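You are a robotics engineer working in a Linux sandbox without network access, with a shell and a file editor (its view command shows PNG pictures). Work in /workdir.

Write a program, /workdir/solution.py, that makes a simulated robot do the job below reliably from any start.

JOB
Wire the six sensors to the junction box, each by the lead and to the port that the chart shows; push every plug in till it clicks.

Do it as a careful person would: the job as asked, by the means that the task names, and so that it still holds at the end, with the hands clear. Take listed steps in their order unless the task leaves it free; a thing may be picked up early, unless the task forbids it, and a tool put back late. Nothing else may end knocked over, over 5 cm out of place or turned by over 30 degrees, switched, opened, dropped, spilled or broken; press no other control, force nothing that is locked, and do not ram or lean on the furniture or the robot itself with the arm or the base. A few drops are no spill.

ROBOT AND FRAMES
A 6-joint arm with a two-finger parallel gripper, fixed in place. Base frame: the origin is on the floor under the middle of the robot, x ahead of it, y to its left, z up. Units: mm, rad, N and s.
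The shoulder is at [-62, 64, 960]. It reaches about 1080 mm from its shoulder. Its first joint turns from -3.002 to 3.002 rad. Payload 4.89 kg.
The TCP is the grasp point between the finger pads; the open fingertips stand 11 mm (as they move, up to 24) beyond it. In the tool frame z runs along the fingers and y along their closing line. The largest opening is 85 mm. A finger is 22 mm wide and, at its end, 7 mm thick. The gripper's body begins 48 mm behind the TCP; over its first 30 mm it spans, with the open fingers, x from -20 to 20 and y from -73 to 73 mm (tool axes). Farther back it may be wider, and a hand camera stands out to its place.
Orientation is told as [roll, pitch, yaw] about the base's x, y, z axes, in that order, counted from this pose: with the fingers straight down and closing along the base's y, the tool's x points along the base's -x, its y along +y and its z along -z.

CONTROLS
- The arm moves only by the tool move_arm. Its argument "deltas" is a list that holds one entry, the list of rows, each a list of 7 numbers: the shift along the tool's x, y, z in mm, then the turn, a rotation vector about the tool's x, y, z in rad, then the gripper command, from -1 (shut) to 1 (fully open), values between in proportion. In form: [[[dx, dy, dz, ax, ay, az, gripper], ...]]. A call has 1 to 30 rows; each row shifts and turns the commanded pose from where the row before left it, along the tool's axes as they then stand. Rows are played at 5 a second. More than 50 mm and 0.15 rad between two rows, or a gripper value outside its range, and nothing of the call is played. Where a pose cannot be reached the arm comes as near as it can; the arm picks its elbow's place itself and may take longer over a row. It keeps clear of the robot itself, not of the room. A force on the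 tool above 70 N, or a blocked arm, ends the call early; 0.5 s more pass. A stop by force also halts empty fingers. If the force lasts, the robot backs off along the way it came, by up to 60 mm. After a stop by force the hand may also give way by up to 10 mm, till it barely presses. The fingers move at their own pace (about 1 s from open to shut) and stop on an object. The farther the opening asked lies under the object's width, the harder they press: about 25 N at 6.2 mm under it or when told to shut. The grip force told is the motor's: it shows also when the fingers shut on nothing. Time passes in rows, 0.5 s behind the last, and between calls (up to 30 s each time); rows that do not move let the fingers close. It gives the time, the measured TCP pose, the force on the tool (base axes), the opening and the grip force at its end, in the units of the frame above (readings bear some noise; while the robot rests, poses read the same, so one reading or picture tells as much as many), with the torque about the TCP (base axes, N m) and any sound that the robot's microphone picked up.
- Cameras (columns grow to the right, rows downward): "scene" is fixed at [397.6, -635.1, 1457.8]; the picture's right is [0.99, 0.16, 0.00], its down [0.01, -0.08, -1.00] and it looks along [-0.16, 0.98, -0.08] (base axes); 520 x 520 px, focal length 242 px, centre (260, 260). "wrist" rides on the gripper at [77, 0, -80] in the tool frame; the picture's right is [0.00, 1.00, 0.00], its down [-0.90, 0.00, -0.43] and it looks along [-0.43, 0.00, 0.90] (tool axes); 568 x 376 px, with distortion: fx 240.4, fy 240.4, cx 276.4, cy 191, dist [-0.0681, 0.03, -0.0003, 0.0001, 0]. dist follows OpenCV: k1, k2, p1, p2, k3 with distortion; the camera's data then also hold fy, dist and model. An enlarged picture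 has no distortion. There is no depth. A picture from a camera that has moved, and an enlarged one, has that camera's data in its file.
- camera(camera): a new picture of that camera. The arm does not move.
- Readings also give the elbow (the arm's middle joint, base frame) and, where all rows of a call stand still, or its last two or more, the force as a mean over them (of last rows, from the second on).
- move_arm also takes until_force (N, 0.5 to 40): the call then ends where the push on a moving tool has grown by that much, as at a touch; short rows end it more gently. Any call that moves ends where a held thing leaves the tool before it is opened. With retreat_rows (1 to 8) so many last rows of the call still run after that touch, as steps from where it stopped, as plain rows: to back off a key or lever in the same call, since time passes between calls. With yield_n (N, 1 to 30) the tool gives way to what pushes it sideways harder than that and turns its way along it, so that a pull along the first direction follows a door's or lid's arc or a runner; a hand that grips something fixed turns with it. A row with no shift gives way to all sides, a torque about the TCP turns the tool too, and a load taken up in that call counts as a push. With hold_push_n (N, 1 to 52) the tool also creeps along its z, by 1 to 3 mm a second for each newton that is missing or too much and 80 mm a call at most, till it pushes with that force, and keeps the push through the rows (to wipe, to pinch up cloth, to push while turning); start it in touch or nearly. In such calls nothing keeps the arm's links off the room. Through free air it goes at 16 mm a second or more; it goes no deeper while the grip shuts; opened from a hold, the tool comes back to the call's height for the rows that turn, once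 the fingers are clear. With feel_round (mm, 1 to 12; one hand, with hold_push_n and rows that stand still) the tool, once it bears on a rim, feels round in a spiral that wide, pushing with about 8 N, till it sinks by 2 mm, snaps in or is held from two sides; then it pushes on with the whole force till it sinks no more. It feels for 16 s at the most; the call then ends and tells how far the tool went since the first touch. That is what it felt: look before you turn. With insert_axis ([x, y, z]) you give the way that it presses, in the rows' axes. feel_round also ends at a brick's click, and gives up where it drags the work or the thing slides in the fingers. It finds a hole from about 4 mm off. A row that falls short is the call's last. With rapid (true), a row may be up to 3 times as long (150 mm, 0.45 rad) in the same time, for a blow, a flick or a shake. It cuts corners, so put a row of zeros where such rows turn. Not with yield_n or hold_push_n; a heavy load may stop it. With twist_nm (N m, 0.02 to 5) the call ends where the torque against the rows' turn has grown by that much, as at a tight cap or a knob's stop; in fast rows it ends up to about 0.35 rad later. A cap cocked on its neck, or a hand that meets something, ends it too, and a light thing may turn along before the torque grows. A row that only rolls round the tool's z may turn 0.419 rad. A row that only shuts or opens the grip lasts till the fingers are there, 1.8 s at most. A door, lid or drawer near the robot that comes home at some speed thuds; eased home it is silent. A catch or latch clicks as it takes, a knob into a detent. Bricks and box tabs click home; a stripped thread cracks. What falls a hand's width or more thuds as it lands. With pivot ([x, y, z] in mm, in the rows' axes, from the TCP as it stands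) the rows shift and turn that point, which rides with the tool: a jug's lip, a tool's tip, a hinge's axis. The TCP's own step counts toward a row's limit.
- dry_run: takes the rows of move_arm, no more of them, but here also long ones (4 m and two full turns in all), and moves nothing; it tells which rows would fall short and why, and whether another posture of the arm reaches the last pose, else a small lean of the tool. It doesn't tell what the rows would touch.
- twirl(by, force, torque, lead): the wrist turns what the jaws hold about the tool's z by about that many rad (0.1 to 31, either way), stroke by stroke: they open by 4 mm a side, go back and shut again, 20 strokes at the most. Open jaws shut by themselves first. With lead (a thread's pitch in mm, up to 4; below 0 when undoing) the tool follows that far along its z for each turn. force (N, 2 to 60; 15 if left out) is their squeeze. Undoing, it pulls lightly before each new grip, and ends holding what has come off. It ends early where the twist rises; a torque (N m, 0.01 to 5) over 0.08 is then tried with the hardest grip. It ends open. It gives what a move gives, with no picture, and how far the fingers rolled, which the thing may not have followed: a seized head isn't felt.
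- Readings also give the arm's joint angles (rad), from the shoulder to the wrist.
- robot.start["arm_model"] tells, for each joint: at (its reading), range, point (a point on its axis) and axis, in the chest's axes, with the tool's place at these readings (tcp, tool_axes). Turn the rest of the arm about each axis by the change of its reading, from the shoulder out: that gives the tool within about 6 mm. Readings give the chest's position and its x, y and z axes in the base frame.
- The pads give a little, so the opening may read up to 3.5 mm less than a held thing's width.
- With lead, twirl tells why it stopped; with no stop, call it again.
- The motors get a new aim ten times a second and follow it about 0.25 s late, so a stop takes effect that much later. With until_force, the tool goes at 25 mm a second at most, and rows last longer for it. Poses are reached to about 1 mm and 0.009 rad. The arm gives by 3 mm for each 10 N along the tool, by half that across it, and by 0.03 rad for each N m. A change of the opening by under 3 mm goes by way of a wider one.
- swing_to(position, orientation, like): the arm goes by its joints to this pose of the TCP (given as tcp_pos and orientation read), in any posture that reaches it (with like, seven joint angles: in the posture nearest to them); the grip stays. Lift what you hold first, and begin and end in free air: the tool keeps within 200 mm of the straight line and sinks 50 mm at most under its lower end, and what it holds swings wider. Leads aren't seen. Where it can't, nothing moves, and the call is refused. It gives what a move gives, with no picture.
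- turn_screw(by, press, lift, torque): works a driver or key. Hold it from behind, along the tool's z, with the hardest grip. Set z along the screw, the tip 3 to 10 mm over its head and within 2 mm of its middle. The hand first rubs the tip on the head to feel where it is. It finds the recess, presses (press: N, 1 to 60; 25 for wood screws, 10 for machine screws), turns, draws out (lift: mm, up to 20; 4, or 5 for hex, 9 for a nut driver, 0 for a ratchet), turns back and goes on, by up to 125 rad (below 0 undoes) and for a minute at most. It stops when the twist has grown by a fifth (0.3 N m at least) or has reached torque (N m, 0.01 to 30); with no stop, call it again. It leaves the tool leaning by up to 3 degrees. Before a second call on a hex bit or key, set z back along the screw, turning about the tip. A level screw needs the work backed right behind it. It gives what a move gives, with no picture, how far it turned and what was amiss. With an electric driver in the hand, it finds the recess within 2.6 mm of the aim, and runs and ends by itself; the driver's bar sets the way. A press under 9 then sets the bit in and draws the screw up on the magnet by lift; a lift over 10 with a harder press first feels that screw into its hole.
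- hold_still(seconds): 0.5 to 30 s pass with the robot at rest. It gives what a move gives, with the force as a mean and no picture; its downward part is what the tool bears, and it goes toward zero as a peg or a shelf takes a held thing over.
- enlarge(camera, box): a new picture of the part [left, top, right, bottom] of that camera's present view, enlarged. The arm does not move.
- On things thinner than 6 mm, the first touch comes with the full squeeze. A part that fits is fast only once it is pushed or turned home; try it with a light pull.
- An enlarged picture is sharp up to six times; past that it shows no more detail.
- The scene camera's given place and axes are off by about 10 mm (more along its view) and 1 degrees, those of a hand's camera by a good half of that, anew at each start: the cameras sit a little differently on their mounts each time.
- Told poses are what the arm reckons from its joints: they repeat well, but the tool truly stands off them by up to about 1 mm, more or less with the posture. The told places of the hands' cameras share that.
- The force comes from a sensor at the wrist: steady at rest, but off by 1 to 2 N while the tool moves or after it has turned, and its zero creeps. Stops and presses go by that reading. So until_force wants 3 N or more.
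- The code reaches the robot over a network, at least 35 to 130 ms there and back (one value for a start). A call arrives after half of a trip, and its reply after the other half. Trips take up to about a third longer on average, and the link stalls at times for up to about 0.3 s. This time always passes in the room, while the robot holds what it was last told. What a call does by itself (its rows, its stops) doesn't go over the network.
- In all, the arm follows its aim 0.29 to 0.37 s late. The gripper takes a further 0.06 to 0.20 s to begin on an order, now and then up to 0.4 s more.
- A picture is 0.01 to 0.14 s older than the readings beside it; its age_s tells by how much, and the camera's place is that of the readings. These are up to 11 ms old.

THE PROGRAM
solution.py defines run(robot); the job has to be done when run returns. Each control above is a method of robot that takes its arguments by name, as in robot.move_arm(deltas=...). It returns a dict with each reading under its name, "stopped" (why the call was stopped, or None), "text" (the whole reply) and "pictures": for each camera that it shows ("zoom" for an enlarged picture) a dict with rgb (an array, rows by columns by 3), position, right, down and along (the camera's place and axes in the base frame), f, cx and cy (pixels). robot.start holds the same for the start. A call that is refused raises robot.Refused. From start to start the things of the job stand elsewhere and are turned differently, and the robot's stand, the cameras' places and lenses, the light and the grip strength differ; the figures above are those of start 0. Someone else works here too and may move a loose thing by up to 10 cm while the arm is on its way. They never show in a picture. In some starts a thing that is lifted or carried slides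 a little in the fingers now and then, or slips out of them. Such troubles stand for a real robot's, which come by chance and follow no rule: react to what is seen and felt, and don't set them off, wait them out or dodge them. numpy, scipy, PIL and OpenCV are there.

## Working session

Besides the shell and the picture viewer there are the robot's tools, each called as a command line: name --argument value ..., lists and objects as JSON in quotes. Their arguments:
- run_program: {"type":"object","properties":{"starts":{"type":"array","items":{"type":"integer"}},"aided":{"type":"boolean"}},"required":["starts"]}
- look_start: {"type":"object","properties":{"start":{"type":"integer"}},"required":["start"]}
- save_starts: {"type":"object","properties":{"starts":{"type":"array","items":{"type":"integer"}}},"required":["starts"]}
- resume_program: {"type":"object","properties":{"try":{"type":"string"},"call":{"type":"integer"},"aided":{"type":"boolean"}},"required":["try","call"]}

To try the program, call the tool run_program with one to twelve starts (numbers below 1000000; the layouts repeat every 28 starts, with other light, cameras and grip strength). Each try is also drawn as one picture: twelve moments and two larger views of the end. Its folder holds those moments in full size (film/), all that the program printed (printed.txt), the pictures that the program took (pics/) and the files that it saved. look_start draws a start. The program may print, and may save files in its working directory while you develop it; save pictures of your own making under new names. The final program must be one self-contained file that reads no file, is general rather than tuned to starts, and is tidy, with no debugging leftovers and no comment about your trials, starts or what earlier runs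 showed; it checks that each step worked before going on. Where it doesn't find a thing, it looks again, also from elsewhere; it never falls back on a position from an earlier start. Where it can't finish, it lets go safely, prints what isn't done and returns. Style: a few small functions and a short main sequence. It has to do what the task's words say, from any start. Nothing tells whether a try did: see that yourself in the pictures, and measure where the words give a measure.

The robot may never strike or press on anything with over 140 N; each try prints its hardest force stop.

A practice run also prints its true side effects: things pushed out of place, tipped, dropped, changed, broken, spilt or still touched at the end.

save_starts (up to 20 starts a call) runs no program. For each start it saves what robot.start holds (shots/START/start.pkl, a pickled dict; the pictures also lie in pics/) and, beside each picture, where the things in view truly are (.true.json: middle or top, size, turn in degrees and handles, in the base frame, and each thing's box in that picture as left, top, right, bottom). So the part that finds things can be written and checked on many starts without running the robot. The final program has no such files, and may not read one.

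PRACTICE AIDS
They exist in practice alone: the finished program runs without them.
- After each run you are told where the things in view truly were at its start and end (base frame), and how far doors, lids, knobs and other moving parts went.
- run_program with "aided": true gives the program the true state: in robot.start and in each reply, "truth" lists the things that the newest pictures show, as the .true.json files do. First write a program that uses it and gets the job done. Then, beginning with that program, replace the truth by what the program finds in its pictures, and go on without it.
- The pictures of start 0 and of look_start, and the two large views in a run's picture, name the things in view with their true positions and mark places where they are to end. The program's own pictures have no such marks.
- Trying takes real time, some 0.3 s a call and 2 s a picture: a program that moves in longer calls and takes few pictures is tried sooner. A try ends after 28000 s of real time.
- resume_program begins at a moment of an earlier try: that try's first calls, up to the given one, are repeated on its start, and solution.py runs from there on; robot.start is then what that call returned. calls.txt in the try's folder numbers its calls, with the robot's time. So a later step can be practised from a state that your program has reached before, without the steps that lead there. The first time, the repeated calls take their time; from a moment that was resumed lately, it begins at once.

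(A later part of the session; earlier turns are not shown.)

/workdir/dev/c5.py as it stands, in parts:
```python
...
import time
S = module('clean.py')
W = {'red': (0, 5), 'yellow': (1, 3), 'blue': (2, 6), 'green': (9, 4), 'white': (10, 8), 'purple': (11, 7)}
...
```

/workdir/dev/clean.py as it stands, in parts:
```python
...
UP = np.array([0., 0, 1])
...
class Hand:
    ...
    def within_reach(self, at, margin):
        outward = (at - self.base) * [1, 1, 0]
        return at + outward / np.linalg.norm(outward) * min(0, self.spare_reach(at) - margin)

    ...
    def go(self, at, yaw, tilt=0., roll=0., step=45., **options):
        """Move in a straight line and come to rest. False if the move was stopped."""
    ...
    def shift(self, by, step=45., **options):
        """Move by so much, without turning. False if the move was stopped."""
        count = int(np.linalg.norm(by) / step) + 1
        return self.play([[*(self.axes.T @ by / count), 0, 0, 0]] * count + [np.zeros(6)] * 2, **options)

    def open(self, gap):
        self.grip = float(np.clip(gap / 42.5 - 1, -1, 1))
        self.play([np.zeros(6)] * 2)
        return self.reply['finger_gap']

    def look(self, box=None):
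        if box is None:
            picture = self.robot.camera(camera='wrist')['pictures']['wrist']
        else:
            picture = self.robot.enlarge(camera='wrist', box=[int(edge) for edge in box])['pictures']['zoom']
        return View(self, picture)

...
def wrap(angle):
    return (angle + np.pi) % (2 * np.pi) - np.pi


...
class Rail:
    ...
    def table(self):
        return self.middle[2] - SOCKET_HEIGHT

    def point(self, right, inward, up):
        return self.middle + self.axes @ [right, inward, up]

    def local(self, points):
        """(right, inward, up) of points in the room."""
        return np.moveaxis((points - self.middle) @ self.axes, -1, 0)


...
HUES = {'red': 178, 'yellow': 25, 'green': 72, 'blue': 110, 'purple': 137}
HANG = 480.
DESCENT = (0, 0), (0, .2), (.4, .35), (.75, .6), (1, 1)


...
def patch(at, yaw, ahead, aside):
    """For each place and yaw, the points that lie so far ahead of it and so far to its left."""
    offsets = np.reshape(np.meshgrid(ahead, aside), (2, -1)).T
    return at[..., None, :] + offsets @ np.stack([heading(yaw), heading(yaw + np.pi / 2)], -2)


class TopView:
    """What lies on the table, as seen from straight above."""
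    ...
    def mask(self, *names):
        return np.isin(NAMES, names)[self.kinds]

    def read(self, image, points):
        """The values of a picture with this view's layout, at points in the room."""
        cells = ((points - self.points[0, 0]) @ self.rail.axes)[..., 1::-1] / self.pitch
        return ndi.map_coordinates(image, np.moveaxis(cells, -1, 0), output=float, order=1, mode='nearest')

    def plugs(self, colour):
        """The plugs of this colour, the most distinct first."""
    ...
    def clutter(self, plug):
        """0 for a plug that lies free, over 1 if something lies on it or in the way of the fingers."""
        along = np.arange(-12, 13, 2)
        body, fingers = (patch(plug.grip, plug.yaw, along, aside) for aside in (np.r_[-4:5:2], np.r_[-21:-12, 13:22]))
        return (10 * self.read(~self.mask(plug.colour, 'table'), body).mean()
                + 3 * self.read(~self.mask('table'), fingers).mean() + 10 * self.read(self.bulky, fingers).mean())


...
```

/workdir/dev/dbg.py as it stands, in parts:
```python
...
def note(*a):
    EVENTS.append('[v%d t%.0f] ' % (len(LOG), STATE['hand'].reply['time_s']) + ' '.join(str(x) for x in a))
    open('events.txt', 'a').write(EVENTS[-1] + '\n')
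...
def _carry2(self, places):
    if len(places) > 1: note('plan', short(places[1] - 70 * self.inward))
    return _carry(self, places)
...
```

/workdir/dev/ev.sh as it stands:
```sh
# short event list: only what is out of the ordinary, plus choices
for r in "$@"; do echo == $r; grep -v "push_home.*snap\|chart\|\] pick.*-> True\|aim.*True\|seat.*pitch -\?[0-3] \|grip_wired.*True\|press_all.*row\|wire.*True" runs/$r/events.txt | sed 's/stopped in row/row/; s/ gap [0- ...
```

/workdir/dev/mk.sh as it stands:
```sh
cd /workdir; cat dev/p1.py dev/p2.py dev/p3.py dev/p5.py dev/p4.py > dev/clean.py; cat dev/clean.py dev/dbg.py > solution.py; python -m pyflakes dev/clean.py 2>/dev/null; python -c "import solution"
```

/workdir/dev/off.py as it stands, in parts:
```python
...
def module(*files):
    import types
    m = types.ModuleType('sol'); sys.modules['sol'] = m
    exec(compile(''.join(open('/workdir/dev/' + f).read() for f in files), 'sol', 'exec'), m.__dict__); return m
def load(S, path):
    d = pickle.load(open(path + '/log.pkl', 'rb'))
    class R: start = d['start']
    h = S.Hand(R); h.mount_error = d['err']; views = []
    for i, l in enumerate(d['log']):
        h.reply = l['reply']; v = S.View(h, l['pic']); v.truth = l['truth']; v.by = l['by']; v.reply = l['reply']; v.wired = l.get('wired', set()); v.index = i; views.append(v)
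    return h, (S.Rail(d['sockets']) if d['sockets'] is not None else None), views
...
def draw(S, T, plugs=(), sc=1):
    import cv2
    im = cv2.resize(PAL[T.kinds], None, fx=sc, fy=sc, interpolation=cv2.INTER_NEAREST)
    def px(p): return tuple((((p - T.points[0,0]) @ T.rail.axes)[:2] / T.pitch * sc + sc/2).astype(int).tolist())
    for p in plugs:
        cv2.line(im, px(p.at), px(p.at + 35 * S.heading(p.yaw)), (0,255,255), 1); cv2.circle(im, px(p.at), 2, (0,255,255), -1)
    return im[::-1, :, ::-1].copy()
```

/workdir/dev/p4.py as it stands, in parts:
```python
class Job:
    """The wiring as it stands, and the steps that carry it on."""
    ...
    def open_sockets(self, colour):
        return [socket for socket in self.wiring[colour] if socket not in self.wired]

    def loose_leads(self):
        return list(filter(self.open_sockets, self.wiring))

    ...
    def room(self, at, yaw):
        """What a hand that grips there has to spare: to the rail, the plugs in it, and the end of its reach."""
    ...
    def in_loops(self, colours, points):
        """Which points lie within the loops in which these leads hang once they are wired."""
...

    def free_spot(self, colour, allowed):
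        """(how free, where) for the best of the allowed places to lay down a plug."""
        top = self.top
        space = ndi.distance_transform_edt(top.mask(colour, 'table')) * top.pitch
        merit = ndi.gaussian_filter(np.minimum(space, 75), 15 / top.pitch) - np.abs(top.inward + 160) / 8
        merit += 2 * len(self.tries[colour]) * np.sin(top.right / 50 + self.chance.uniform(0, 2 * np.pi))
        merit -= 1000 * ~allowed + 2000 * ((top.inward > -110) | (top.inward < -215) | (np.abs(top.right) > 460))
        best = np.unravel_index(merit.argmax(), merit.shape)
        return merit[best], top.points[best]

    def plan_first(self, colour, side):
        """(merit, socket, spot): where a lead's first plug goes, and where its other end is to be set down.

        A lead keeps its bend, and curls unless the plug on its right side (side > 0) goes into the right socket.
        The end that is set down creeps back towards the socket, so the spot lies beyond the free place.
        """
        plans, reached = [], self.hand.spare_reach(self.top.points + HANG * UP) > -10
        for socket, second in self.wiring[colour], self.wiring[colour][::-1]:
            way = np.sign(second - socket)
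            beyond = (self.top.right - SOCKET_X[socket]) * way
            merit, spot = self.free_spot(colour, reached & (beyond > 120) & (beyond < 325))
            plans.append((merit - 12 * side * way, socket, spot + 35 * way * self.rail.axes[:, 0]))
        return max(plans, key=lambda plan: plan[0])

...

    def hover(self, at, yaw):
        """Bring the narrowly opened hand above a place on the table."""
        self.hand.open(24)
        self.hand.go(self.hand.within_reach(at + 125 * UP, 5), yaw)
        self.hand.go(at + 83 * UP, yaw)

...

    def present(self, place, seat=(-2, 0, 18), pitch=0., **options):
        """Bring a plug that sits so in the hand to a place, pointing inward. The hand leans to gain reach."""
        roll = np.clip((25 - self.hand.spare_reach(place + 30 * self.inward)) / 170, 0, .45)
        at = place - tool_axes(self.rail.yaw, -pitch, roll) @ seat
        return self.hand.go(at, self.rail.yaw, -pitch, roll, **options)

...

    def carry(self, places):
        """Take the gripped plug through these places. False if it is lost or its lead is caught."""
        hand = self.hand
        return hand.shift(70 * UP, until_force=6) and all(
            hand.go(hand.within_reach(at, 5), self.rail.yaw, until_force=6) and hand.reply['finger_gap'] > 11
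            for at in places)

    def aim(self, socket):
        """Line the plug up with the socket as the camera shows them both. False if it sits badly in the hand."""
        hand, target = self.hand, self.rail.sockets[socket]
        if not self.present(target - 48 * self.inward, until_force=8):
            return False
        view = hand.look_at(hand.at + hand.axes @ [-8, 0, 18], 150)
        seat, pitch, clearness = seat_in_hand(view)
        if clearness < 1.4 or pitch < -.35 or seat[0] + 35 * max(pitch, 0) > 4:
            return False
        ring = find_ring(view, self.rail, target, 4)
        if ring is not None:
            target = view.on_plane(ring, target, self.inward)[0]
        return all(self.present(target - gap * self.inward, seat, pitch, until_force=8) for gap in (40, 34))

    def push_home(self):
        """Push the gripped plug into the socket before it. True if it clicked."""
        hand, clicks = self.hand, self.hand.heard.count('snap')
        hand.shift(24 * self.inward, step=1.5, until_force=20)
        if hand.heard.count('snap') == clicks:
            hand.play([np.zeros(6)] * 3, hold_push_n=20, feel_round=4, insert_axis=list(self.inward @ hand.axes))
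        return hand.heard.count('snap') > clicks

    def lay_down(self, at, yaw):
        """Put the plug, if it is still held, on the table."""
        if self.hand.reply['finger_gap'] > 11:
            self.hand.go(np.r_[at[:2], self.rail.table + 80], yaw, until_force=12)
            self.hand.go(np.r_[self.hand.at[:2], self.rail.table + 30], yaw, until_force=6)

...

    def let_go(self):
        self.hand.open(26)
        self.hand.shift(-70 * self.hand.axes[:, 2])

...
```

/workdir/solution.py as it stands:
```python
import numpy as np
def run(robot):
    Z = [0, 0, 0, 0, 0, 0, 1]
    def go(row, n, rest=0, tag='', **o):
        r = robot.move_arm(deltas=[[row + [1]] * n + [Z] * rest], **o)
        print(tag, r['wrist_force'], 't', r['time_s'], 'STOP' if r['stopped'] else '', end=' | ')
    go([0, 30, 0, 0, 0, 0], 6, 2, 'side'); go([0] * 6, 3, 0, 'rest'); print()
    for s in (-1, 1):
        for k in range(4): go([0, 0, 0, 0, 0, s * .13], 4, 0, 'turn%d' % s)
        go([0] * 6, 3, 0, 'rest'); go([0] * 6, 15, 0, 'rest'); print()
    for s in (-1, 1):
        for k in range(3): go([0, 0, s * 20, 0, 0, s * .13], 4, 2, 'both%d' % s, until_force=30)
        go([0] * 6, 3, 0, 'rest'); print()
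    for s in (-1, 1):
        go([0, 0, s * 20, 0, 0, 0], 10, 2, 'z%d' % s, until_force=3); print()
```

```bash
cd /workdir && python - <<'E'
p=open('dev/p4.py').read()
def rep(a,b,new):
    global p
    i=p.index(a); j=p.index(b,i); p=p[:i]+new+p[j:]
rep('    def free_spot(','    def plan_first(','''    def free_spot(self, colour, cost):
        """(merit, place) for the best place to lay down a plug, given what each place costs besides."""
        top = self.top
        space = ndi.distance_transform_edt(top.mask(colour, 'table')) * top.pitch
        merit = ndi.gaussian_filter(np.minimum(space, 75), 15 / top.pitch) - np.abs(top.inward + 160) / 8 - cost
        merit += 2 * len(self.tries[colour]) * np.sin(top.right / 50 + self.chance.uniform(0, 2 * np.pi))
        merit -= 2 * BARRED * ((top.inward > -110) | (top.inward < -200) | (np.abs(top.right) > 440))
        best = np.unravel_index(merit.argmax(), merit.shape)
        return merit[best], top.points[best]

''')
p=p.replace("self.free_spot(colour, reached & (beyond > 120) & (beyond < 325))","self.free_spot(colour, BARRED * ~(reached & (beyond > 120) & (beyond < 325)))")
rep('    def hover(','    def present(','''    def hover(self, at, yaw, gap):
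        """Bring the narrowly opened hand above a place on the table, and look at that closely."""
        hand = self.hand
        hand.open(gap)
        hand.go(hand.within_reach(at + 125 * UP, 5), yaw)
        hand.go(at + 83 * UP, yaw)
        return TopView([hand.look([120, 20, 440, 228])], self.rail, at, (70, 70), .5)

    def reach_down(self, at, yaw, height):
        """Lower the fingers round something on the table and shut them. The width of what they hold."""
        hand = self.hand
        hand.go(at + 50 * UP, yaw)
        hand.go(at + height * UP, yaw, step=3, until_force=4)
        return hand.open(0) if hand.at[2] - at[2] < 24.5 else 0

    def pick(self, plug):
        """Grip a plug that lies on the table. True if it is held."""
        near = self.hover(plug.grip, plug.yaw, 20)
        plug = next((seen for seen in near.plugs(plug.colour) if np.linalg.norm(seen.at - plug.at) < 15), None)
        if plug is None or near.clutter(plug) > 1.2 or self.room(plug.grip, plug.yaw) < -3:
            return False
        return 12 < self.reach_down(plug.grip, plug.yaw, 18 if near.clutter(plug) < .1 else 22) < 15

''')
rep('    def carry(','    def aim(','''    def carry(self, places):
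        """Take the gripped plug through these places. False if it is lost or its lead is caught.

        Turning upsets the force reading, so the hand turns to face the rail only between two moves.
        """
        hand = self.hand
        for at in places:
            if not (hand.go(hand.within_reach(at, 5), hand.yaw, until_force=6) and hand.reply['finger_gap'] > 11):
                return False
            if abs(wrap(hand.yaw - self.rail.yaw)) > .05:
                hand.go(hand.at, self.rail.yaw)
        return True

''')
rep('    def lay_down(','    def let_go(','''    def lay_down(self, at):
        """Put the plug, if it is still held, on the table, and not near its edge."""
        hand = self.hand
        right, inward, _ = self.rail.local(at)
        if hand.reply['finger_gap'] > 11:
            hand.go(self.rail.point(right, max(inward, -200), 35), hand.yaw, until_force=12)
            hand.shift((self.rail.table + 30 - hand.at[2]) * UP, until_force=6)

    def set_aside(self, colour):
        """Back away from a socket, and put the plug on a free place near by."""
        hand, top = self.hand, self.top
        hand.shift(-self.inward * max(0, self.rail.local(hand.at)[1] + 70), until_force=25)
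        near = np.linalg.norm((top.points - hand.at)[..., :2], axis=-1) < 170
        slack = (top.inward > -150) | (len(self.open_sockets(colour)) < 2)
        self.lay_down(self.free_spot(colour, BARRED * ~(near & slack & (self.room(top.points, hand.yaw) > 10)))[1])

    def route(self, colour, side):
        """(socket, places on the way there) for the gripped plug.

        By its first plug a lead is lifted clear of the others, and its hanging end is set down on a free spot.
        An end that was not seen (side = 0) may hang from the table, so such a lead is lifted above the edge.
        """
        sockets = self.open_sockets(colour)
        _, socket, spot = self.plan_first(colour, side) if len(sockets) == 2 else (0, sockets[0], None)
        before = self.rail.sockets[socket] - 110 * self.inward + 55 * UP
        if spot is None:
            return socket, [self.hand.at + 70 * UP, before]
        lifted = self.rail.point(self.rail.local(self.hand.at)[0], -120 if side else -240, HANG - 38)
        high = spot + 70 * self.inward + HANG * UP
        return socket, [lifted] + [high + (before - high) * [out, out, down] for out, down in DESCENT]

    def wire(self, colour, side):
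        """Take the gripped plug to an open socket of its lead and push it in. True if it is in."""
        source = self.hand.at
        socket, places = self.route(colour, side)
        if not self.carry(places):
            self.lay_down(source)
            return False
        self.above[colour].clear()
        if not (self.aim(socket) and self.push_home()):
            self.set_aside(colour)
            return False
        self.wired.add(socket)
        for other in self.loose_leads():
            self.above[other] |= {colour} - {other}
        return True

    def cable_hold(self, top, colour, near, distance):
        """(merit, place, yaw) for the best grip on a lead's bare cable, about so far from a point."""
        points = top.points[top.mask(colour)][::3]
        at, yaw = np.repeat(points, 12, 0), np.tile(self.rail.yaw + np.linspace(-1.45, 1.45, 12), len(points))
        cable = top.read(top.mask(colour), patch(at, yaw, np.linspace(-12, 12, 9), 0)).mean(-1)
        bare = top.read(top.mask('table'), patch(at, yaw, np.linspace(-14, 14, 8), [-13, -10, -7, 7, 10, 13])).mean(-1)
        merit = 100 * cable + 300 * (bare - 1) - np.abs(np.linalg.norm(at - near, axis=1) - distance) / 2
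        merit -= 50 * self.in_loops(self.above[colour], at)
        merit -= BARRED * ((self.room(at, yaw) < 0) | (cable + 3 * bare < 3.2))
        return max(zip(merit, at, yaw), key=lambda hold: hold[0], default=(-BARRED, near, 0))

    def plan_drag(self, colour, end):
        """(merit, place, yaw, pull): where to grip a lead and how to pull it, so that this end trails to a free spot."""
        top, spare_reach = self.top, self.hand.spare_reach
        grip_merit, at, yaw = self.cable_hold(top, colour, end, 60)
        trail, length = top.points - end, np.linalg.norm(at - end)
        distance = np.linalg.norm(trail, axis=-1) + 1e-6
        goals = top.points + trail * (length / distance)[..., None]
        right, inward, _ = self.rail.local(goals)
        allowed = ((distance > 70) & (inward > -220) & (inward < -90) & (np.abs(right) < 500) & (spare_reach(goals) > 20)
                   & (spare_reach(top.points) > 50) & ~self.in_loops(self.above[colour], top.points))
        merit, spot = self.free_spot(colour, BARRED * ~allowed + (distance + length - trail @ (at - end) / distance) / 8)
        return grip_merit + merit, at, yaw, goals[(top.points == spot).all(-1)][0] - at

    def drag(self, colour):
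        """Pull a loose lead over the table by its cable, so that a plug comes to lie free. True if it was pulled."""
        hand, top = self.hand, self.top
        outermost = sorted(top.points[top.mask(colour)], key=lambda point: point @ self.inward)[:1]
        plans = [self.plan_drag(colour, end) for end in [plug.at for plug in top.plugs(colour)[:2]] or outermost]
        merit, at, yaw, pull = max(plans, key=lambda plan: plan[0], default=[-BARRED] * 4)
        if merit < -BARRED / 2:
            return False
        merit, at, yaw = self.cable_hold(self.hover(at, yaw, 14), colour, at, 0)
        if merit < -BARRED / 2 or not 1 < self.reach_down(at, yaw, 16) < 9:
            return False
        hand.shift(20 * UP, until_force=6)
        hand.shift(pull, until_force=5)
        hand.shift(-14 * UP, until_force=5)
        return True

''')
open('dev/p4.py','w').write(p)
p=open('dev/p2.py').read()
p=p.replace("HANG = 480.\n","HANG = 480.\nBARRED = 1000\n").replace("np.r_[-21:-12, 13:22]","np.r_[-18:-11, 12:19]")
open('dev/p2.py','w').write(p)
p=open('dev/dbg.py').read()
p=p.replace("if len(places) > 1: note('plan'","if len(places) > 2: note('plan'")
open('dev/dbg.py','w').write(p)
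E
sh dev/mk.sh; cat > dev/c6.py <<'E'
# offline drag plans: run:v:colour ...
import sys; sys.path.insert(0,'dev')
from off import *
import cv2, time
S = module('clean.py'); ims=[]; C={}
W = {'red': (0, 5), 'yellow': (1, 3), 'blue': (2, 6), 'green': (9, 4), 'white': (10, 8), 'purple': (11, 7)}
for a in sys.argv[1:]:
    r, v, c = a.split(':'); v=int(v)
    if r not in C: C[r]=load(S,'runs/'+r)
    h, rail, V = C[r]; job = S.Job(h, rail, W); job.wired=set(V[v-1].wired)
    job.above[c]={o for o in W if not job.open_sockets(o)}
    job.top = T = S.TopView(V[v-4:v], rail, rail.point(0,-120,0), (640,220), 1.4)
    P=T.plugs(c)[:2]; im=draw(S,T,P,1); t=time.time()
    px=lambda p:(int((rail.local(p)[0]+640)/1.4), int((100-rail.local(p)[1])/1.4))
    plans=[job.plan_drag(c,p.at) for p in P]
    print(a, 'clutter',[round(float(T.clutter(p)),2) for p in P], 'merits',[round(p[0]) for p in plans], '%.1fs'%(time.time()-t))
    if plans:
        m,at,yaw,pull=max(plans,key=lambda p:p[0]); cv2.arrowedLine(im,px(at),px(at+pull),(0,0,0),2,tipLength=.1); cv2.circle(im,px(at),5,(0,0,0),1)
    im=im[50:300,60:860].copy(); cv2.putText(im,a,(4,16),0,.6,(0,255,255),2); ims.append(cv2.resize(im,None,fx=.8,fy=.8,interpolation=cv2.INTER_AREA))
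while len(ims)%2: ims.append(ims[0]*0)
cv2.imwrite('o.png', np.vstack([np.hstack(ims[i:i+2]) for i in range(0, len(ims), 2)]))
E
python dev/c6.py 013_start3:76:red 013_start3:80:red 013_start3:84:red 013_start3:88:red 013_start2:76:yellow 013_start2:80:yellow 013_start2:84:yellow 013_start9:145:red 013_start9:180:red 010_start1:16:red; python dev/c5.py 010_start0 010_start1 011_start2 | grep clutter | sed 's/np.float64//g'
```

```text
013_start3:76:red clutter [0.0, 0.0] merits [125, 120] 0.4s
013_start3:80:red clutter [2.91, 0.8] merits [121, 119] 0.3s
013_start3:84:red clutter [5.96] merits [131] 0.1s
013_start3:88:red clutter [6.16, 4.26] merits [112, 105] 0.4s
013_start2:76:yellow clutter [0.85, 0.0] merits [56, 45] 0.4s
013_start2:80:yellow clutter [5.95, 6.15] merits [150, 151] 0.4s
013_start2:84:yellow clutter [5.2, 5.15] merits [142, 142] 0.4s
013_start9:145:red clutter [0.0, 0.05] merits [138, 136] 0.3s
013_start9:180:red clutter [0.59] merits [130] 0.1s
010_start1:16:red clutter [0.0, 0.0] merits [118, 110] 0.2s
  clutter {'red': [(0.0), (0.0)], 'yellow': [(0.0), (0.0)], 'blue': [(0.0), (0.0)], 'green': [(0.0), (0.2)], 'white': [(0.0), (0.0)], 'purple': [(0.0), (0.0)]}
  clutter {'red': [(0.0), (0.0)], 'yellow': [(0.0), (0.0)], 'blue': [(0.0), (0.68)], 'green': [(0.0), (0.07)], 'white': [(0.0), (0.0)], 'purple': [(0.0), (0.0)]}
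  clutter {'red': [(0.0), (0.0)], 'yellow': [(0.04), (0.0)], 'blue': [(2.4), (0.0)], 'green': [(0.0), (0.42)], 'white': [(0.0), (0.0)], 'purple': [(0.0), (0.0)]}
```

View /workdir/o.png

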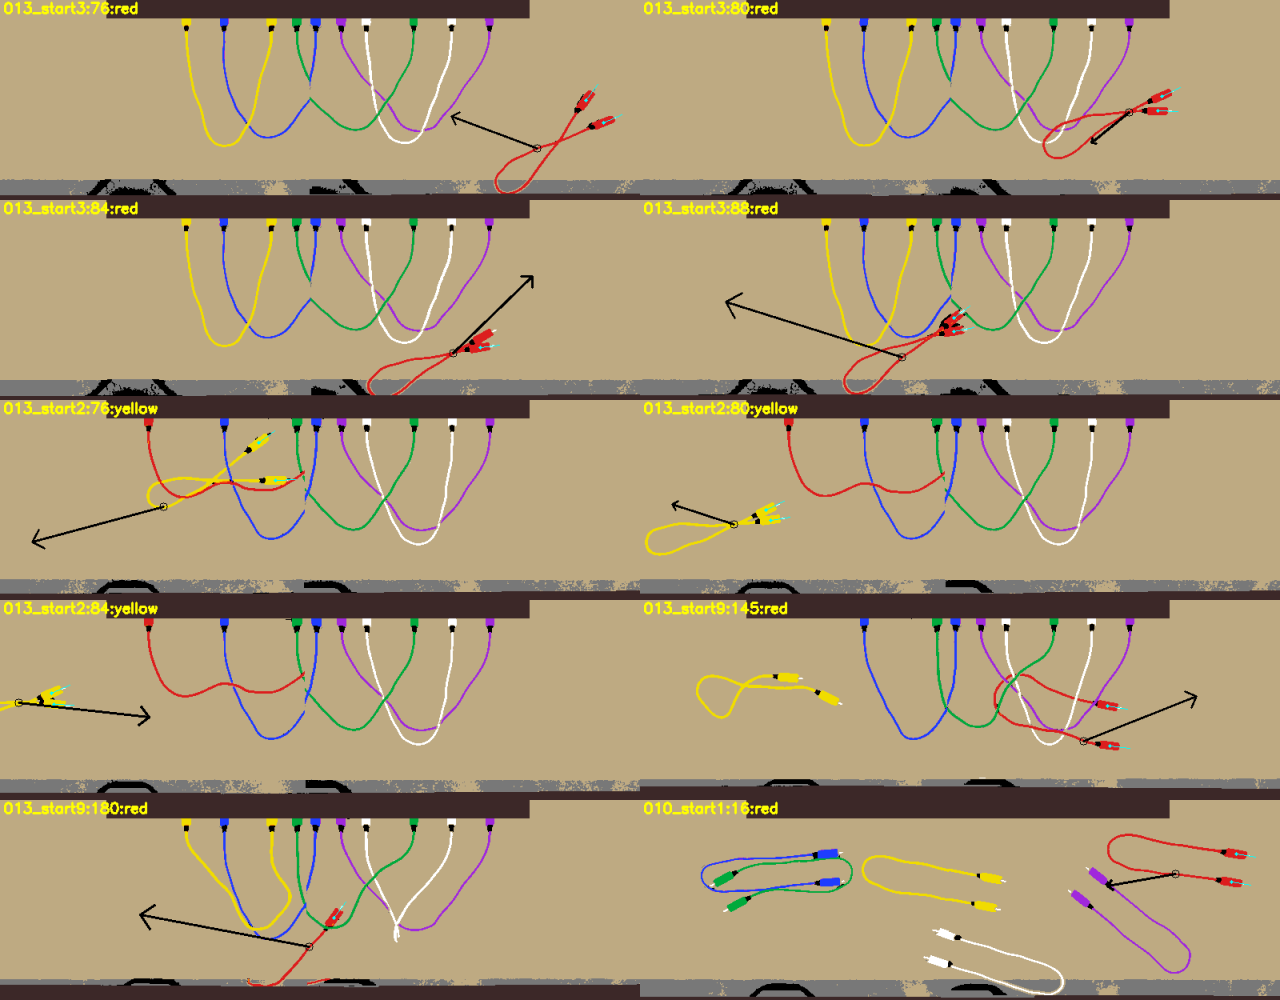

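```bash
cd /workdir && python - <<'E'
p=open('dev/p4.py').read()
p=p.replace("""        merit = 100 * cable + 300 * (bare - 1) - np.abs(np.linalg.norm(at - near, axis=1) - distance) / 2
""","""        doubled = top.read(ndi.gaussian_filter(top.mask(colour).astype(float), 8 / top.pitch), at)
        merit = 100 * cable + 300 * (bare - 1 - doubled) - np.abs(np.linalg.norm(at - near, axis=1) - distance) / 2
""")
open('dev/p4.py','w').write(p)
E
sh dev/mk.sh; python dev/c6.py 013_start3:80:red 013_start3:84:red 013_start3:88:red 013_start2:80:yellow 013_start2:84:yellow 013_start2:92:yellow
```

```text
013_start3:80:red clutter [2.91, 0.8] merits [53, 37] 0.4s
013_start3:84:red clutter [5.96] merits [19] 0.2s
013_start3:88:red clutter [6.16, 4.26] merits [52, 47] 0.4s
013_start2:80:yellow clutter [5.95, 6.15] merits [39, 11] 0.4s
013_start2:84:yellow clutter [5.2, 5.15] merits [26, 41] 0.4s
013_start2:92:yellow clutter [1.82, 1.92] merits [19, 12] 0.5s
```

View /workdir/o.png

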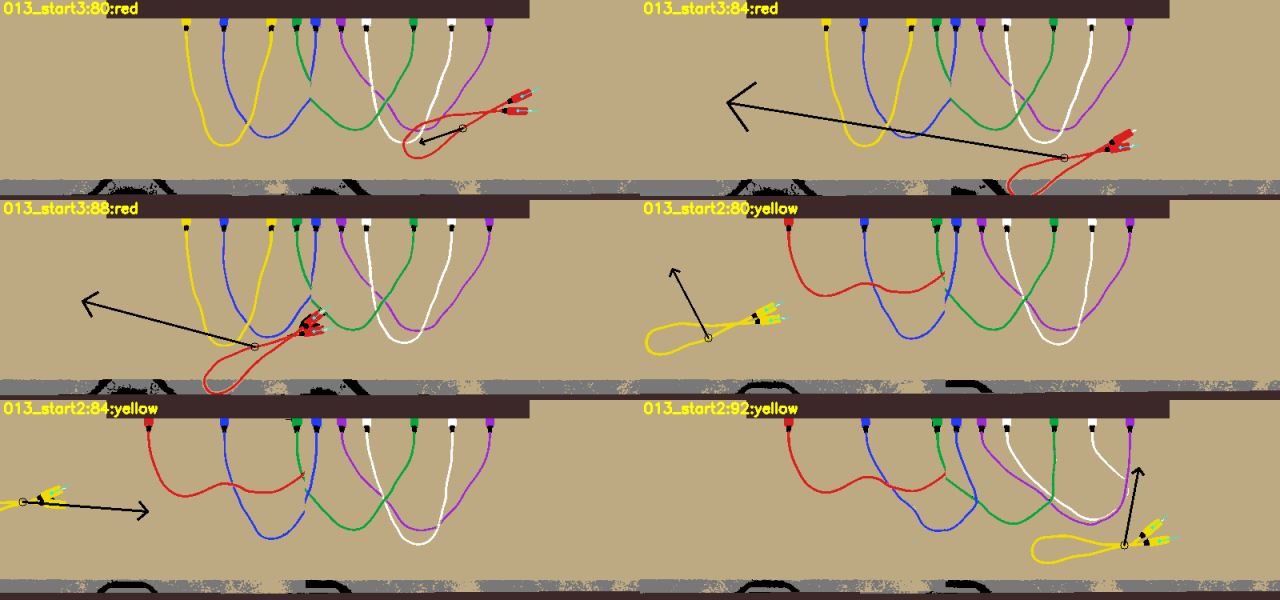

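run_program --starts '[9,2,3,5,7,8]' --aided true

```text
start 9: the program ran to its end; ended at 1095 s after 432 calls; force stops 0; side effects: none; picture: runs/015_start9/film.png
truly, at the start (base frame, mm): red sensor lead middle [471.0, 528.0, 743.0]; red sensor plug middle [583.0, 460.0, 747.0], turned 70.0 degrees; red sensor plug middle [601.0, 507.0, 747.0], turned 70.0 degrees; yellow sensor lead middle [186.0, 604.0, 743.0]; yellow sensor plug middle [304.0, 583.0, 747.0], turned -107.0 degrees; yellow sensor plug middle [318.0, 631.0, 747.0], turned -107.0 degrees; blue sensor lead middle [5.0, 472.0, 743.0]; blue sensor plug middle [136.0, 457.0, 747.0], turned 94.0 degrees; blue sensor plug middle [133.0, 506.0, 747.0], turned 95.0 degrees; green sensor lead middle [16.0, 667.0, 743.0]; green sensor plug middle [-97.0, 661.0, 747.0], turned -73.0 degrees; green sensor plug middle [-112.0, 709.0, 747.0], turned -73.0 degrees; white sensor lead middle [380.0, 460.0, 743.0]; white sensor plug middle [249.0, 471.0, 747.0], turned -106.0 degrees; white sensor plug middle [263.0, 519.0, 747.0], turned -106.0 degrees; purple sensor lead middle [561.0, 531.0, 743.0]
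truly, at the end (base frame, mm): red sensor lead middle [164.0, 562.0, 763.0]; red sensor plug middle [300.0, 666.0, 785.0], turned 48.0 degrees; red sensor plug middle [25.0, 666.0, 785.0], turned 1.0 degrees; yellow sensor lead middle [179.0, 550.0, 758.0]; yellow sensor plug middle [220.0, 666.0, 785.0], turned 96.0 degrees; yellow sensor plug middle [85.0, 666.0, 785.0], turned -1.0 degrees; blue sensor lead middle [245.0, 547.0, 762.0]; blue sensor plug middle [340.0, 666.0, 785.0], turned 169.0 degrees; blue sensor plug middle [145.0, 666.0, 785.0], turned -179.0 degrees; green sensor lead middle [365.0, 559.0, 761.0]; green sensor plug middle [260.0, 666.0, 785.0], turned -100.0 degrees; green sensor plug middle [495.0, 666.0, 785.0], turned -75.0 degrees; white sensor lead middle [480.0, 544.0, 760.0]; white sensor plug middle [420.0, 666.0, 785.0], turned 170.0 degrees; white sensor plug middle [555.0, 666.0, 785.0], turned 180.0 degrees; purple sensor lead middle [496.0, 555.0, 759.0]
wired 12 steps 13 drag 1 fail 0 unplug 0 feel 0 pops 0 thuds 0

start 2: the program ran to its end; ended at 1409 s after 562 calls; force stops 0; side effects: none; picture: runs/015_start2/film.png
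truly, at the start (base frame, mm): red sensor lead middle [734.0, 523.0, 743.0]; red sensor plug middle [839.0, 471.0, 747.0], turned -90.0 degrees; red sensor plug middle [876.0, 514.0, 747.0], turned 18.0 degrees; yellow sensor lead middle [282.0, 567.0, 744.0]; yellow sensor plug middle [428.0, 560.0, 747.0], turned 100.0 degrees; yellow sensor plug middle [379.0, 657.0, 747.0], turned 114.0 degrees; blue sensor lead middle [114.0, 510.0, 743.0]; green sensor lead middle [212.0, 550.0, 744.0]; white sensor lead middle [457.0, 451.0, 743.0]; white sensor plug middle [326.0, 453.0, 747.0], turned -103.0 degrees; white sensor plug middle [336.0, 502.0, 747.0], turned -102.0 degrees; purple sensor lead middle [721.0, 542.0, 744.0]; purple sensor plug middle [590.0, 514.0, 747.0], turned -3.0 degrees; purple sensor plug middle [595.0, 582.0, 747.0], turned -87.0 degrees
truly, at the end (base frame, mm): red sensor lead middle [264.0, 573.0, 759.0]; red sensor plug middle [400.0, 666.0, 785.0], turned 173.0 degrees; red sensor plug middle [125.0, 666.0, 785.0], turned 0.0 degrees; yellow sensor lead middle [258.0, 543.0, 760.0]; yellow sensor plug middle [320.0, 666.0, 785.0], turned 18.0 degrees; yellow sensor plug middle [185.0, 666.0, 785.0], turned 171.0 degrees; blue sensor lead middle [330.0, 550.0, 762.0]; blue sensor plug middle [440.0, 666.0, 785.0], turned 115.0 degrees; blue sensor plug middle [245.0, 666.0, 785.0], turned 0.0 degrees; green sensor lead middle [476.0, 554.0, 761.0]; green sensor plug middle [360.0, 666.0, 785.0], turned -171.0 degrees; green sensor plug middle [595.0, 666.0, 785.0], turned -178.0 degrees; white sensor lead middle [589.0, 543.0, 760.0]; white sensor plug middle [520.0, 666.0, 785.0], turned -3.0 degrees; white sensor plug middle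 [655.0, 666.0, 785.0], turned -24.0 degrees; purple sensor lead middle [598.0, 554.0, 760.0]
wired 12 steps 15 drag 1 fail 1 unplug 1 feel 0 pops 2 thuds 0

start 3: the program ran to its end; ended at 1208 s after 468 calls; force stops 0; side effects: none; picture: runs/015_start3/film.png
truly, at the start (base frame, mm): red sensor lead middle [807.0, 389.0, 745.0]; yellow sensor lead middle [384.0, 579.0, 743.0]; yellow sensor plug middle [496.0, 511.0, 747.0], turned -110.0 degrees; yellow sensor plug middle [513.0, 558.0, 747.0], turned -111.0 degrees; blue sensor lead middle [83.0, 414.0, 744.0]; blue sensor plug middle [207.0, 422.0, 747.0], turned 101.0 degrees; blue sensor plug middle [212.0, 458.0, 747.0], turned 81.0 degrees; green sensor lead middle [98.0, 444.0, 744.0]; green sensor plug middle [-26.0, 486.0, 747.0], turned 36.0 degrees; green sensor plug middle [-2.0, 528.0, 747.0], turned -119.0 degrees; white sensor lead middle [472.0, 458.0, 743.0]; white sensor plug middle [358.0, 406.0, 747.0], turned -67.0 degrees; white sensor plug middle [338.0, 452.0, 747.0], turned -67.0 degrees; purple sensor lead middle [709.0, 491.0, 743.0]; purple sensor plug middle [578.0, 487.0, 747.0], turned -97.0 degrees; purple sensor plug middle [586.0, 536.0, 747.0], turned -102.0 degrees
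truly, at the end (base frame, mm): red sensor lead middle [255.0, 525.0, 771.0]; red sensor plug middle [400.0, 616.0, 785.0], turned -95.0 degrees; red sensor plug middle [125.0, 616.0, 785.0], turned -179.0 degrees; yellow sensor lead middle [248.0, 494.0, 758.0]; yellow sensor plug middle [320.0, 616.0, 785.0], turned 165.0 degrees; yellow sensor plug middle [185.0, 616.0, 785.0], turned 180.0 degrees; blue sensor lead middle [334.0, 500.0, 758.0]; blue sensor plug middle [440.0, 616.0, 785.0], turned 178.0 degrees; blue sensor plug middle [245.0, 616.0, 785.0], turned 179.0 degrees; green sensor lead middle [480.0, 526.0, 766.0]; green sensor plug middle [360.0, 616.0, 785.0], turned 4.0 degrees; green sensor plug middle [595.0, 616.0, 785.0], turned 180.0 degrees; white sensor lead middle [574.0, 495.0, 759.0]; white sensor plug middle [520.0, 616.0, 785.0], turned -1.0 degrees; white sensor plug middle [655.0, 616.0, 785.0], turned -179.0 degrees; purple sensor lead middle [595.0, 505.0, 760.0]
wired 12 steps 15 drag 3 fail 0 unplug 0 feel 0 pops 0 thuds 0

start 5: the program ran to its end; ended at 1048 s after 414 calls; force stops 0; side effects: none; picture: runs/015_start5/film.png
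truly, at the start (base frame, mm): red sensor lead middle [538.0, 536.0, 743.0]; red sensor plug middle [658.0, 511.0, 747.0], turned -85.0 degrees; red sensor plug middle [675.0, 557.0, 747.0], turned -92.0 degrees; yellow sensor lead middle [314.0, 584.0, 743.0]; yellow sensor plug middle [443.0, 613.0, 747.0], turned -66.0 degrees; yellow sensor plug middle [423.0, 659.0, 747.0], turned -67.0 degrees; blue sensor lead middle [11.0, 462.0, 741.0]; blue sensor plug middle [141.0, 484.0, 747.0], turned -68.0 degrees; blue sensor plug middle [122.0, 530.0, 747.0], turned -68.0 degrees; green sensor lead middle [29.0, 583.0, 743.0]; green sensor plug middle [-101.0, 563.0, 747.0], turned -93.0 degrees; green sensor plug middle [-99.0, 613.0, 747.0], turned -93.0 degrees; white sensor lead middle [494.0, 492.0, 745.0]; white sensor plug middle [356.0, 479.0, 747.0], turned 91.0 degrees; white sensor plug middle [377.0, 516.0, 747.0], turned 91.0 degrees; purple sensor lead middle [683.0, 627.0, 743.0]
truly, at the end (base frame, mm): red sensor lead middle [164.0, 612.0, 763.0]; red sensor plug middle [300.0, 716.0, 785.0], turned 41.0 degrees; red sensor plug middle [25.0, 716.0, 786.0], turned 174.0 degrees; yellow sensor lead middle [162.0, 593.0, 761.0]; yellow sensor plug middle [220.0, 716.0, 785.0], turned 94.0 degrees; yellow sensor plug middle [85.0, 716.0, 786.0], turned 162.0 degrees; blue sensor lead middle [245.0, 599.0, 758.0]; blue sensor plug middle [340.0, 716.0, 786.0], turned 4.0 degrees; blue sensor plug middle [145.0, 716.0, 785.0], turned 179.0 degrees; green sensor lead middle [381.0, 604.0, 763.0]; green sensor plug middle [260.0, 716.0, 786.0], turned -7.0 degrees; green sensor plug middle [495.0, 716.0, 785.0], turned -125.0 degrees; white sensor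 lead middle [488.0, 594.0, 759.0]; white sensor plug middle [420.0, 716.0, 785.0], turned 1.0 degrees; white sensor plug middle [555.0, 716.0, 785.0], turned 0.0 degrees; purple sensor lead middle [499.0, 604.0, 760.0]
wired 12 steps 12 drag 0 fail 0 unplug 0 feel 0 pops 0 thuds 0

start 7: the program ran to its end; ended at 1142 s after 450 calls; force stops 0; side effects: none; picture: runs/015_start7/film.png
truly, at the start (base frame, mm): red sensor lead middle [750.0, 519.0, 745.0]; red sensor plug middle [871.0, 571.0, 747.0], turned -52.0 degrees; red sensor plug middle [840.0, 615.0, 747.0], turned -53.0 degrees; yellow sensor lead middle [369.0, 464.0, 744.0]; yellow sensor plug middle [490.0, 516.0, 747.0], turned 43.0 degrees; yellow sensor plug middle [448.0, 573.0, 747.0], turned -47.0 degrees; blue sensor lead middle [-3.0, 534.0, 743.0]; blue sensor plug middle [104.0, 457.0, 747.0], turned 66.0 degrees; blue sensor plug middle [125.0, 502.0, 747.0], turned 66.0 degrees; green sensor lead middle [226.0, 595.0, 743.0]; green sensor plug middle [95.0, 582.0, 747.0], turned -96.0 degrees; green sensor plug middle [100.0, 631.0, 747.0], turned -96.0 degrees; white sensor lead middle [345.0, 482.0, 744.0]; white sensor plug middle [217.0, 466.0, 747.0], turned -91.0 degrees; white sensor plug middle [217.0, 513.0, 747.0], turned -90.0 degrees; purple sensor lead middle [712.0, 531.0, 744.0]
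truly, at the end (base frame, mm): red sensor lead middle [212.0, 567.0, 764.0]; red sensor plug middle [350.0, 666.0, 785.0], turned -180.0 degrees; red sensor plug middle [75.0, 666.0, 785.0], turned 180.0 degrees; yellow sensor lead middle [196.0, 546.0, 768.0]; yellow sensor plug middle [135.0, 666.0, 785.0], turned -2.0 degrees; yellow sensor plug middle [270.0, 666.0, 785.0], turned 13.0 degrees; blue sensor lead middle [294.0, 548.0, 761.0]; blue sensor plug middle [390.0, 666.0, 785.0], turned 130.0 degrees; blue sensor plug middle [195.0, 666.0, 785.0], turned 179.0 degrees; green sensor lead middle [422.0, 556.0, 760.0]; green sensor plug middle [310.0, 666.0, 785.0], turned -88.0 degrees; green sensor plug middle [545.0, 666.0, 785.0], turned -179.0 degrees; white sensor lead middle [542.0, 544.0, 761.0]; white sensor plug middle [470.0, 666.0, 785.0], turned -179.0 degrees; white sensor plug middle [605.0, 666.0, 785.0], turned -179.0 degrees; purple sensor lead middle [546.0, 554.0, 760.0]
wired 12 steps 14 drag 2 fail 0 unplug 0 feel 0 pops 0 thuds 0

start 8: the program ran to its end; ended at 1953 s after 763 calls; force stops 0; side effects: sw red lead a on the floor; sw red lead b on the floor; picture: runs/015_start8/film.png
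truly, at the start (base frame, mm): red sensor lead middle [709.0, 464.0, 741.0]; red sensor plug middle [839.0, 483.0, 747.0], turned -69.0 degrees; red sensor plug middle [822.0, 530.0, 747.0], turned -70.0 degrees; yellow sensor lead middle [390.0, 659.0, 743.0]; yellow sensor plug middle [509.0, 601.0, 747.0], turned 77.0 degrees; yellow sensor plug middle [522.0, 650.0, 747.0], turned -105.0 degrees; blue sensor lead middle [137.0, 501.0, 743.0]; blue sensor plug middle [268.0, 491.0, 747.0], turned 97.0 degrees; blue sensor plug middle [262.0, 541.0, 747.0], turned 98.0 degrees; green sensor lead middle [213.0, 669.0, 743.0]; green sensor plug middle [97.0, 650.0, 747.0], turned -72.0 degrees; green sensor plug middle [82.0, 697.0, 747.0], turned -72.0 degrees; white sensor lead middle [512.0, 571.0, 743.0]; white sensor plug middle [406.0, 515.0, 747.0], turned -55.0 degrees; white sensor plug middle [378.0, 556.0, 747.0], turned -55.0 degrees; purple sensor lead middle [749.0, 641.0, 743.0]
truly, at the end (base frame, mm): red sensor plug middle [845.0, 306.0, 7.0], turned 178.0 degrees; yellow sensor lead middle [310.0, 593.0, 761.0]; yellow sensor plug middle [370.0, 716.0, 785.0], turned 117.0 degrees; yellow sensor plug middle [235.0, 716.0, 785.0], turned 174.0 degrees; blue sensor lead middle [391.0, 598.0, 760.0]; blue sensor plug middle [490.0, 716.0, 785.0], turned -3.0 degrees; blue sensor plug middle [295.0, 716.0, 785.0], turned 10.0 degrees; green sensor lead middle [534.0, 601.0, 765.0]; green sensor plug middle [411.0, 714.0, 785.0], turned -19.0 degrees; green sensor plug middle [646.0, 713.0, 785.0], turned 8.0 degrees; white sensor lead middle [586.0, 515.0, 724.0]; white sensor plug middle [571.0, 715.0, 786.0], turned -62.0 degrees; purple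 sensor lead middle [707.0, 563.0, 776.0]; purple sensor plug middle [765.0, 714.0, 786.0], turned 1.0 degrees; purple sensor plug middle [689.0, 461.0, 747.0], turned 74.0 degrees; wiring chart middle [335.0, 950.0, 873.0], turned -2.0 degrees
wired 8 steps 40 drag 13 fail 24 unplug 2 feel 2 pops 2 thuds 2
```

```bash
cd /workdir; sh dev/ev.sh 015_start8 | head -90; sh dev/ev.sh 015_start2 | grep -v "\] [a-z]* [+-][01]\[\|plan"
```

```text
== 015_start8
[v16 t41] purple +1[147. -80.]/96 s1.17
[v17 t57] plan [ 98. -200.]
[v18 t130] push_home [286.6 -27. 15.7] F [ 4.9 -4.1 -0.3] gap 13.3 None FEEL ]
[v18 t138] lay_down [ 265.7 -143.6 35.2] F [-0.5 -0.8 -1.2] gap 13.3 thud, thud None 
[v18 t141] wire purple 1.00 -> False gap 13.3 Fmax 3.7
[v22 t150] white +1[ -91. -176.]/126 s1.07
[v23 t167] plan [ 74. -176.]
[v28 t242] white +0[ 72. -183.]/87 s1.17
[v34 t289] blue -1[-207. -191.]/-84 s1.16
[v35 t304] plan [ -20. -194.]
[v40 t379] blue +0[ -44. -193.]/-57 s1.17
[v46 t427] yellow +1[ 37. -126.]/-102 s1.04
[v47 t442] plan [-354. -171.]
[v52 t527] yellow +0[-325. -162.]/57 s1.16
[v58 t574] green +1[-388. -34.]/107 s1.20
[v59 t588] plan [ -2. -199.]
[v64 t673] green +0[ -5. -191.]/97 s1.16
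[v70 t722] purple +1[ 260. -142.]/1 s1.15
[v71 t734] plan [ 5. -130.]
[v72 t811] push_home [286.5 -24.4 15.9] F [ 8.3 -5.7 2.3] gap 14.0 None FEEL the tool went since the first touch: [-0.3, 0.9, -0.1] chest position: [0.2, -0.4, 960.0] che
[v72 t829] wire purple 1.00 -> False gap 14.0 Fmax 5.3
[v76 t838] red None
[v76 t838] drag red -> False
[v80 t847] purple None
[v81 t859] reach_down [ 75.9 -210.9 -20.7] F [ 0.1 -0.2 0.1] gap 14.4 row 14: F much 
[v81 t875] drag purple -> True gap 2.9 Fmax 1.1
[v85 t884] purple -1[ 182. -153.]/44 s1.14
[v86 t898] plan [ 8. -129.]
[v87 t958] seat [-0.9 0. 16.8] pitch -5 clear 2.08
[v91 t974] purple None
[v91 t985] grip_wired 11 -> False gap 0.0 Fmax 0.5
[v91 t985] unplug 11 -> False
[v95 t994] purple None
[v96 t1007] reach_down [ 38.9 -197. -20.7] F [-0.1 -0.3 0.8] gap 14.0 row 14: F much 
[v96 t1013] drag [ 65.5 -195.6 -0.2] F [-1.4 2.4 0.9] gap 3.6 row 1: F much a 
[v96 t1014] drag purple -> True gap 3.6 Fmax 5.5
[v100 t1025] purple +0[ 14. -192.]/85 s1.17
[v101 t1038] plan [ 5. -120.]
[v101 t1053] carry [ 16.5 -227.3 320.4] F [ 2.7 1.1 -2.9] gap 13.7 row 9: F much a 
[v101 t1069] wire purple 0.00 -> False gap 13.7 Fmax 4.3
[v105 t1079] purple +0[ 10. -194.]/82 s1.18
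[v106 t1093] plan [ 10. -131.]
[v106 t1107] carry [ 13.2 -229.1 315.8] F [ 2.7 2. -3.5] gap 13.7 row 9: F much a 
[v106 t1123] wire purple 0.00 -> False gap 13.7 Fmax 0.8
[v110 t1133] red None
[v110 t1133] drag red -> False
[v114 t1142] purple None
[v115 t1154] reach_down [ 87.2 -199.6 -17.2] F [-0.6 0.1 0.8] gap 14.0 row 13: F much 
[v115 t1165] drag purple -> True gap 2.9 Fmax 1.4
[v119 t1175] red None
[v119 t1175] drag red -> False
[v123 t1184] purple None
[v124 t1196] reach_down [ 72.2 -99.1 -20.7] F [-0.4 -0.3 0.7] gap 13.7 row 14: F much 
[v124 t1213] drag purple -> True gap 2.5 Fmax 1.1
[v128 t1223] purple +0[ 271. -204.]/73 s1.12
[v129 t1237] plan [ 10. -130.]
[v129 t1254] carry [ 205.9 -282.6 368.1] F [ 1. 2.8 -4.2] gap 14.0 row 10: F much 
[v129 t1272] wire purple 0.00 -> False gap 14.0 Fmax 0.9
[v133 t1282] purple +0[ 275. -207.]/60 s1.08
[v134 t1297] plan [ 14. -130.]
[v134 t1314] carry [ 208.6 -281.5 364.7] F [ 0.3 2.4 -2.6] gap 14.0 row 10: F much 
[v134 t1332] wire purple 0.00 -> False gap 14.0 Fmax 1.0
[v138 t1341] red None
[v138 t1341] drag red -> False
[v142 t1350] purple None
[v143 t1378] drag purple -> True gap 2.5 Fmax 1.9
[v147 t1387] purple +0[ 60. -144.]/13 s1.12
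[v148 t1400] plan [ -18. -145.]
[v148 t1406] carry [ 60.3 -172.1 111.1] F [ 0. 2.6 -1.9] gap 13.7 row 4: F much a 
[v148 t1414] wire purple 0.00 -> False gap 13.7 Fmax 0.9
[v152 t1423] purple +0[ 60. -144.]/14 s1.14
[v153 t1436] plan [ 1. -151.]
[v153 t1442] carry [ 59.8 -169.9 102.3] F [ 0.3 2.9 -2.6] gap 13.7 row 4: F much a 
[v153 t1449] wire purple 0.00 -> False gap 13.7 Fmax 0.6
[v157 t1458] red None
[v157 t1458] drag red -> False
[v161 t1467] purple None
[v162 t1480] reach_down [ 113.4 -179.1 -20.8] F [ 0.2 -1. 0.6] gap 14.0 row 14: F much 
[v162 t1490] drag [ 255.1 -199.2 -0.6] F [-0.7 2.8 1.1] gap 2.9 row 4: F much a 
[v162 t1492] drag purple -> True gap 2.9 Fmax 6.4
[v162 t1500] survey [ 207.2 -163.1 281.8] F [-1.7 2.3 2.1] gap 25.9 pop None 
[v166 t1503] purple +0[ 96. -205.]/15 s1.04
[v167 t1516] plan [ -65. -200.]
[v167 t1536] carry [ 95. -239.7 442.2] F [-0.2 -0.4 -0.8] gap 13.7 pop None 
[v168 t1578] seat [ 1.2 -0. 15.4] pitch -12 clear 2.03
[v172 t1595] purple +0[ -25. -169.]/140 s1.07
[v173 t1605] pick +0[ -25. -169.]/140 s1.07 -> False
[v177 t1618] purple +0[ -24. -168.]/139 s1.07
[v178 t1629] pick +0[ -24. -168.]/139 s1.07 -> False
== 015_start2
[v66 t688] seat [-1.4 0.2 16.8] pitch 4 clear 2.00
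[v76 t754] yellow None
[v77 t766] reach_down [-105.3 -119.5 -20.5] F [0. 0.3 0.6] gap 14.4 row 14: F much 
[v77 t776] drag [-217.9 -138.2 0. ] F [1.1 0.6 0.6] gap 2.5 row 3: F much a 
[v77 t777] drag yellow -> True gap 2.5 Fmax 3.0
[v77 t788] survey [-280.1 -130.2 280. ] F [-0.3 -2.5 -0.7] gap 25.9 pop None 
[v89 t965] grip_wired 2 -> False gap 0.0 Fmax 0.4
[v93 t1098] blue None
[v93 t1113] unplug [ 20.2 -71.1 17.7] F [0. 0.2 0.1] gap 13.3 pop None 
[v93 t1113] unplug 6 -> True gap 13.3 Fmax 0.2
```

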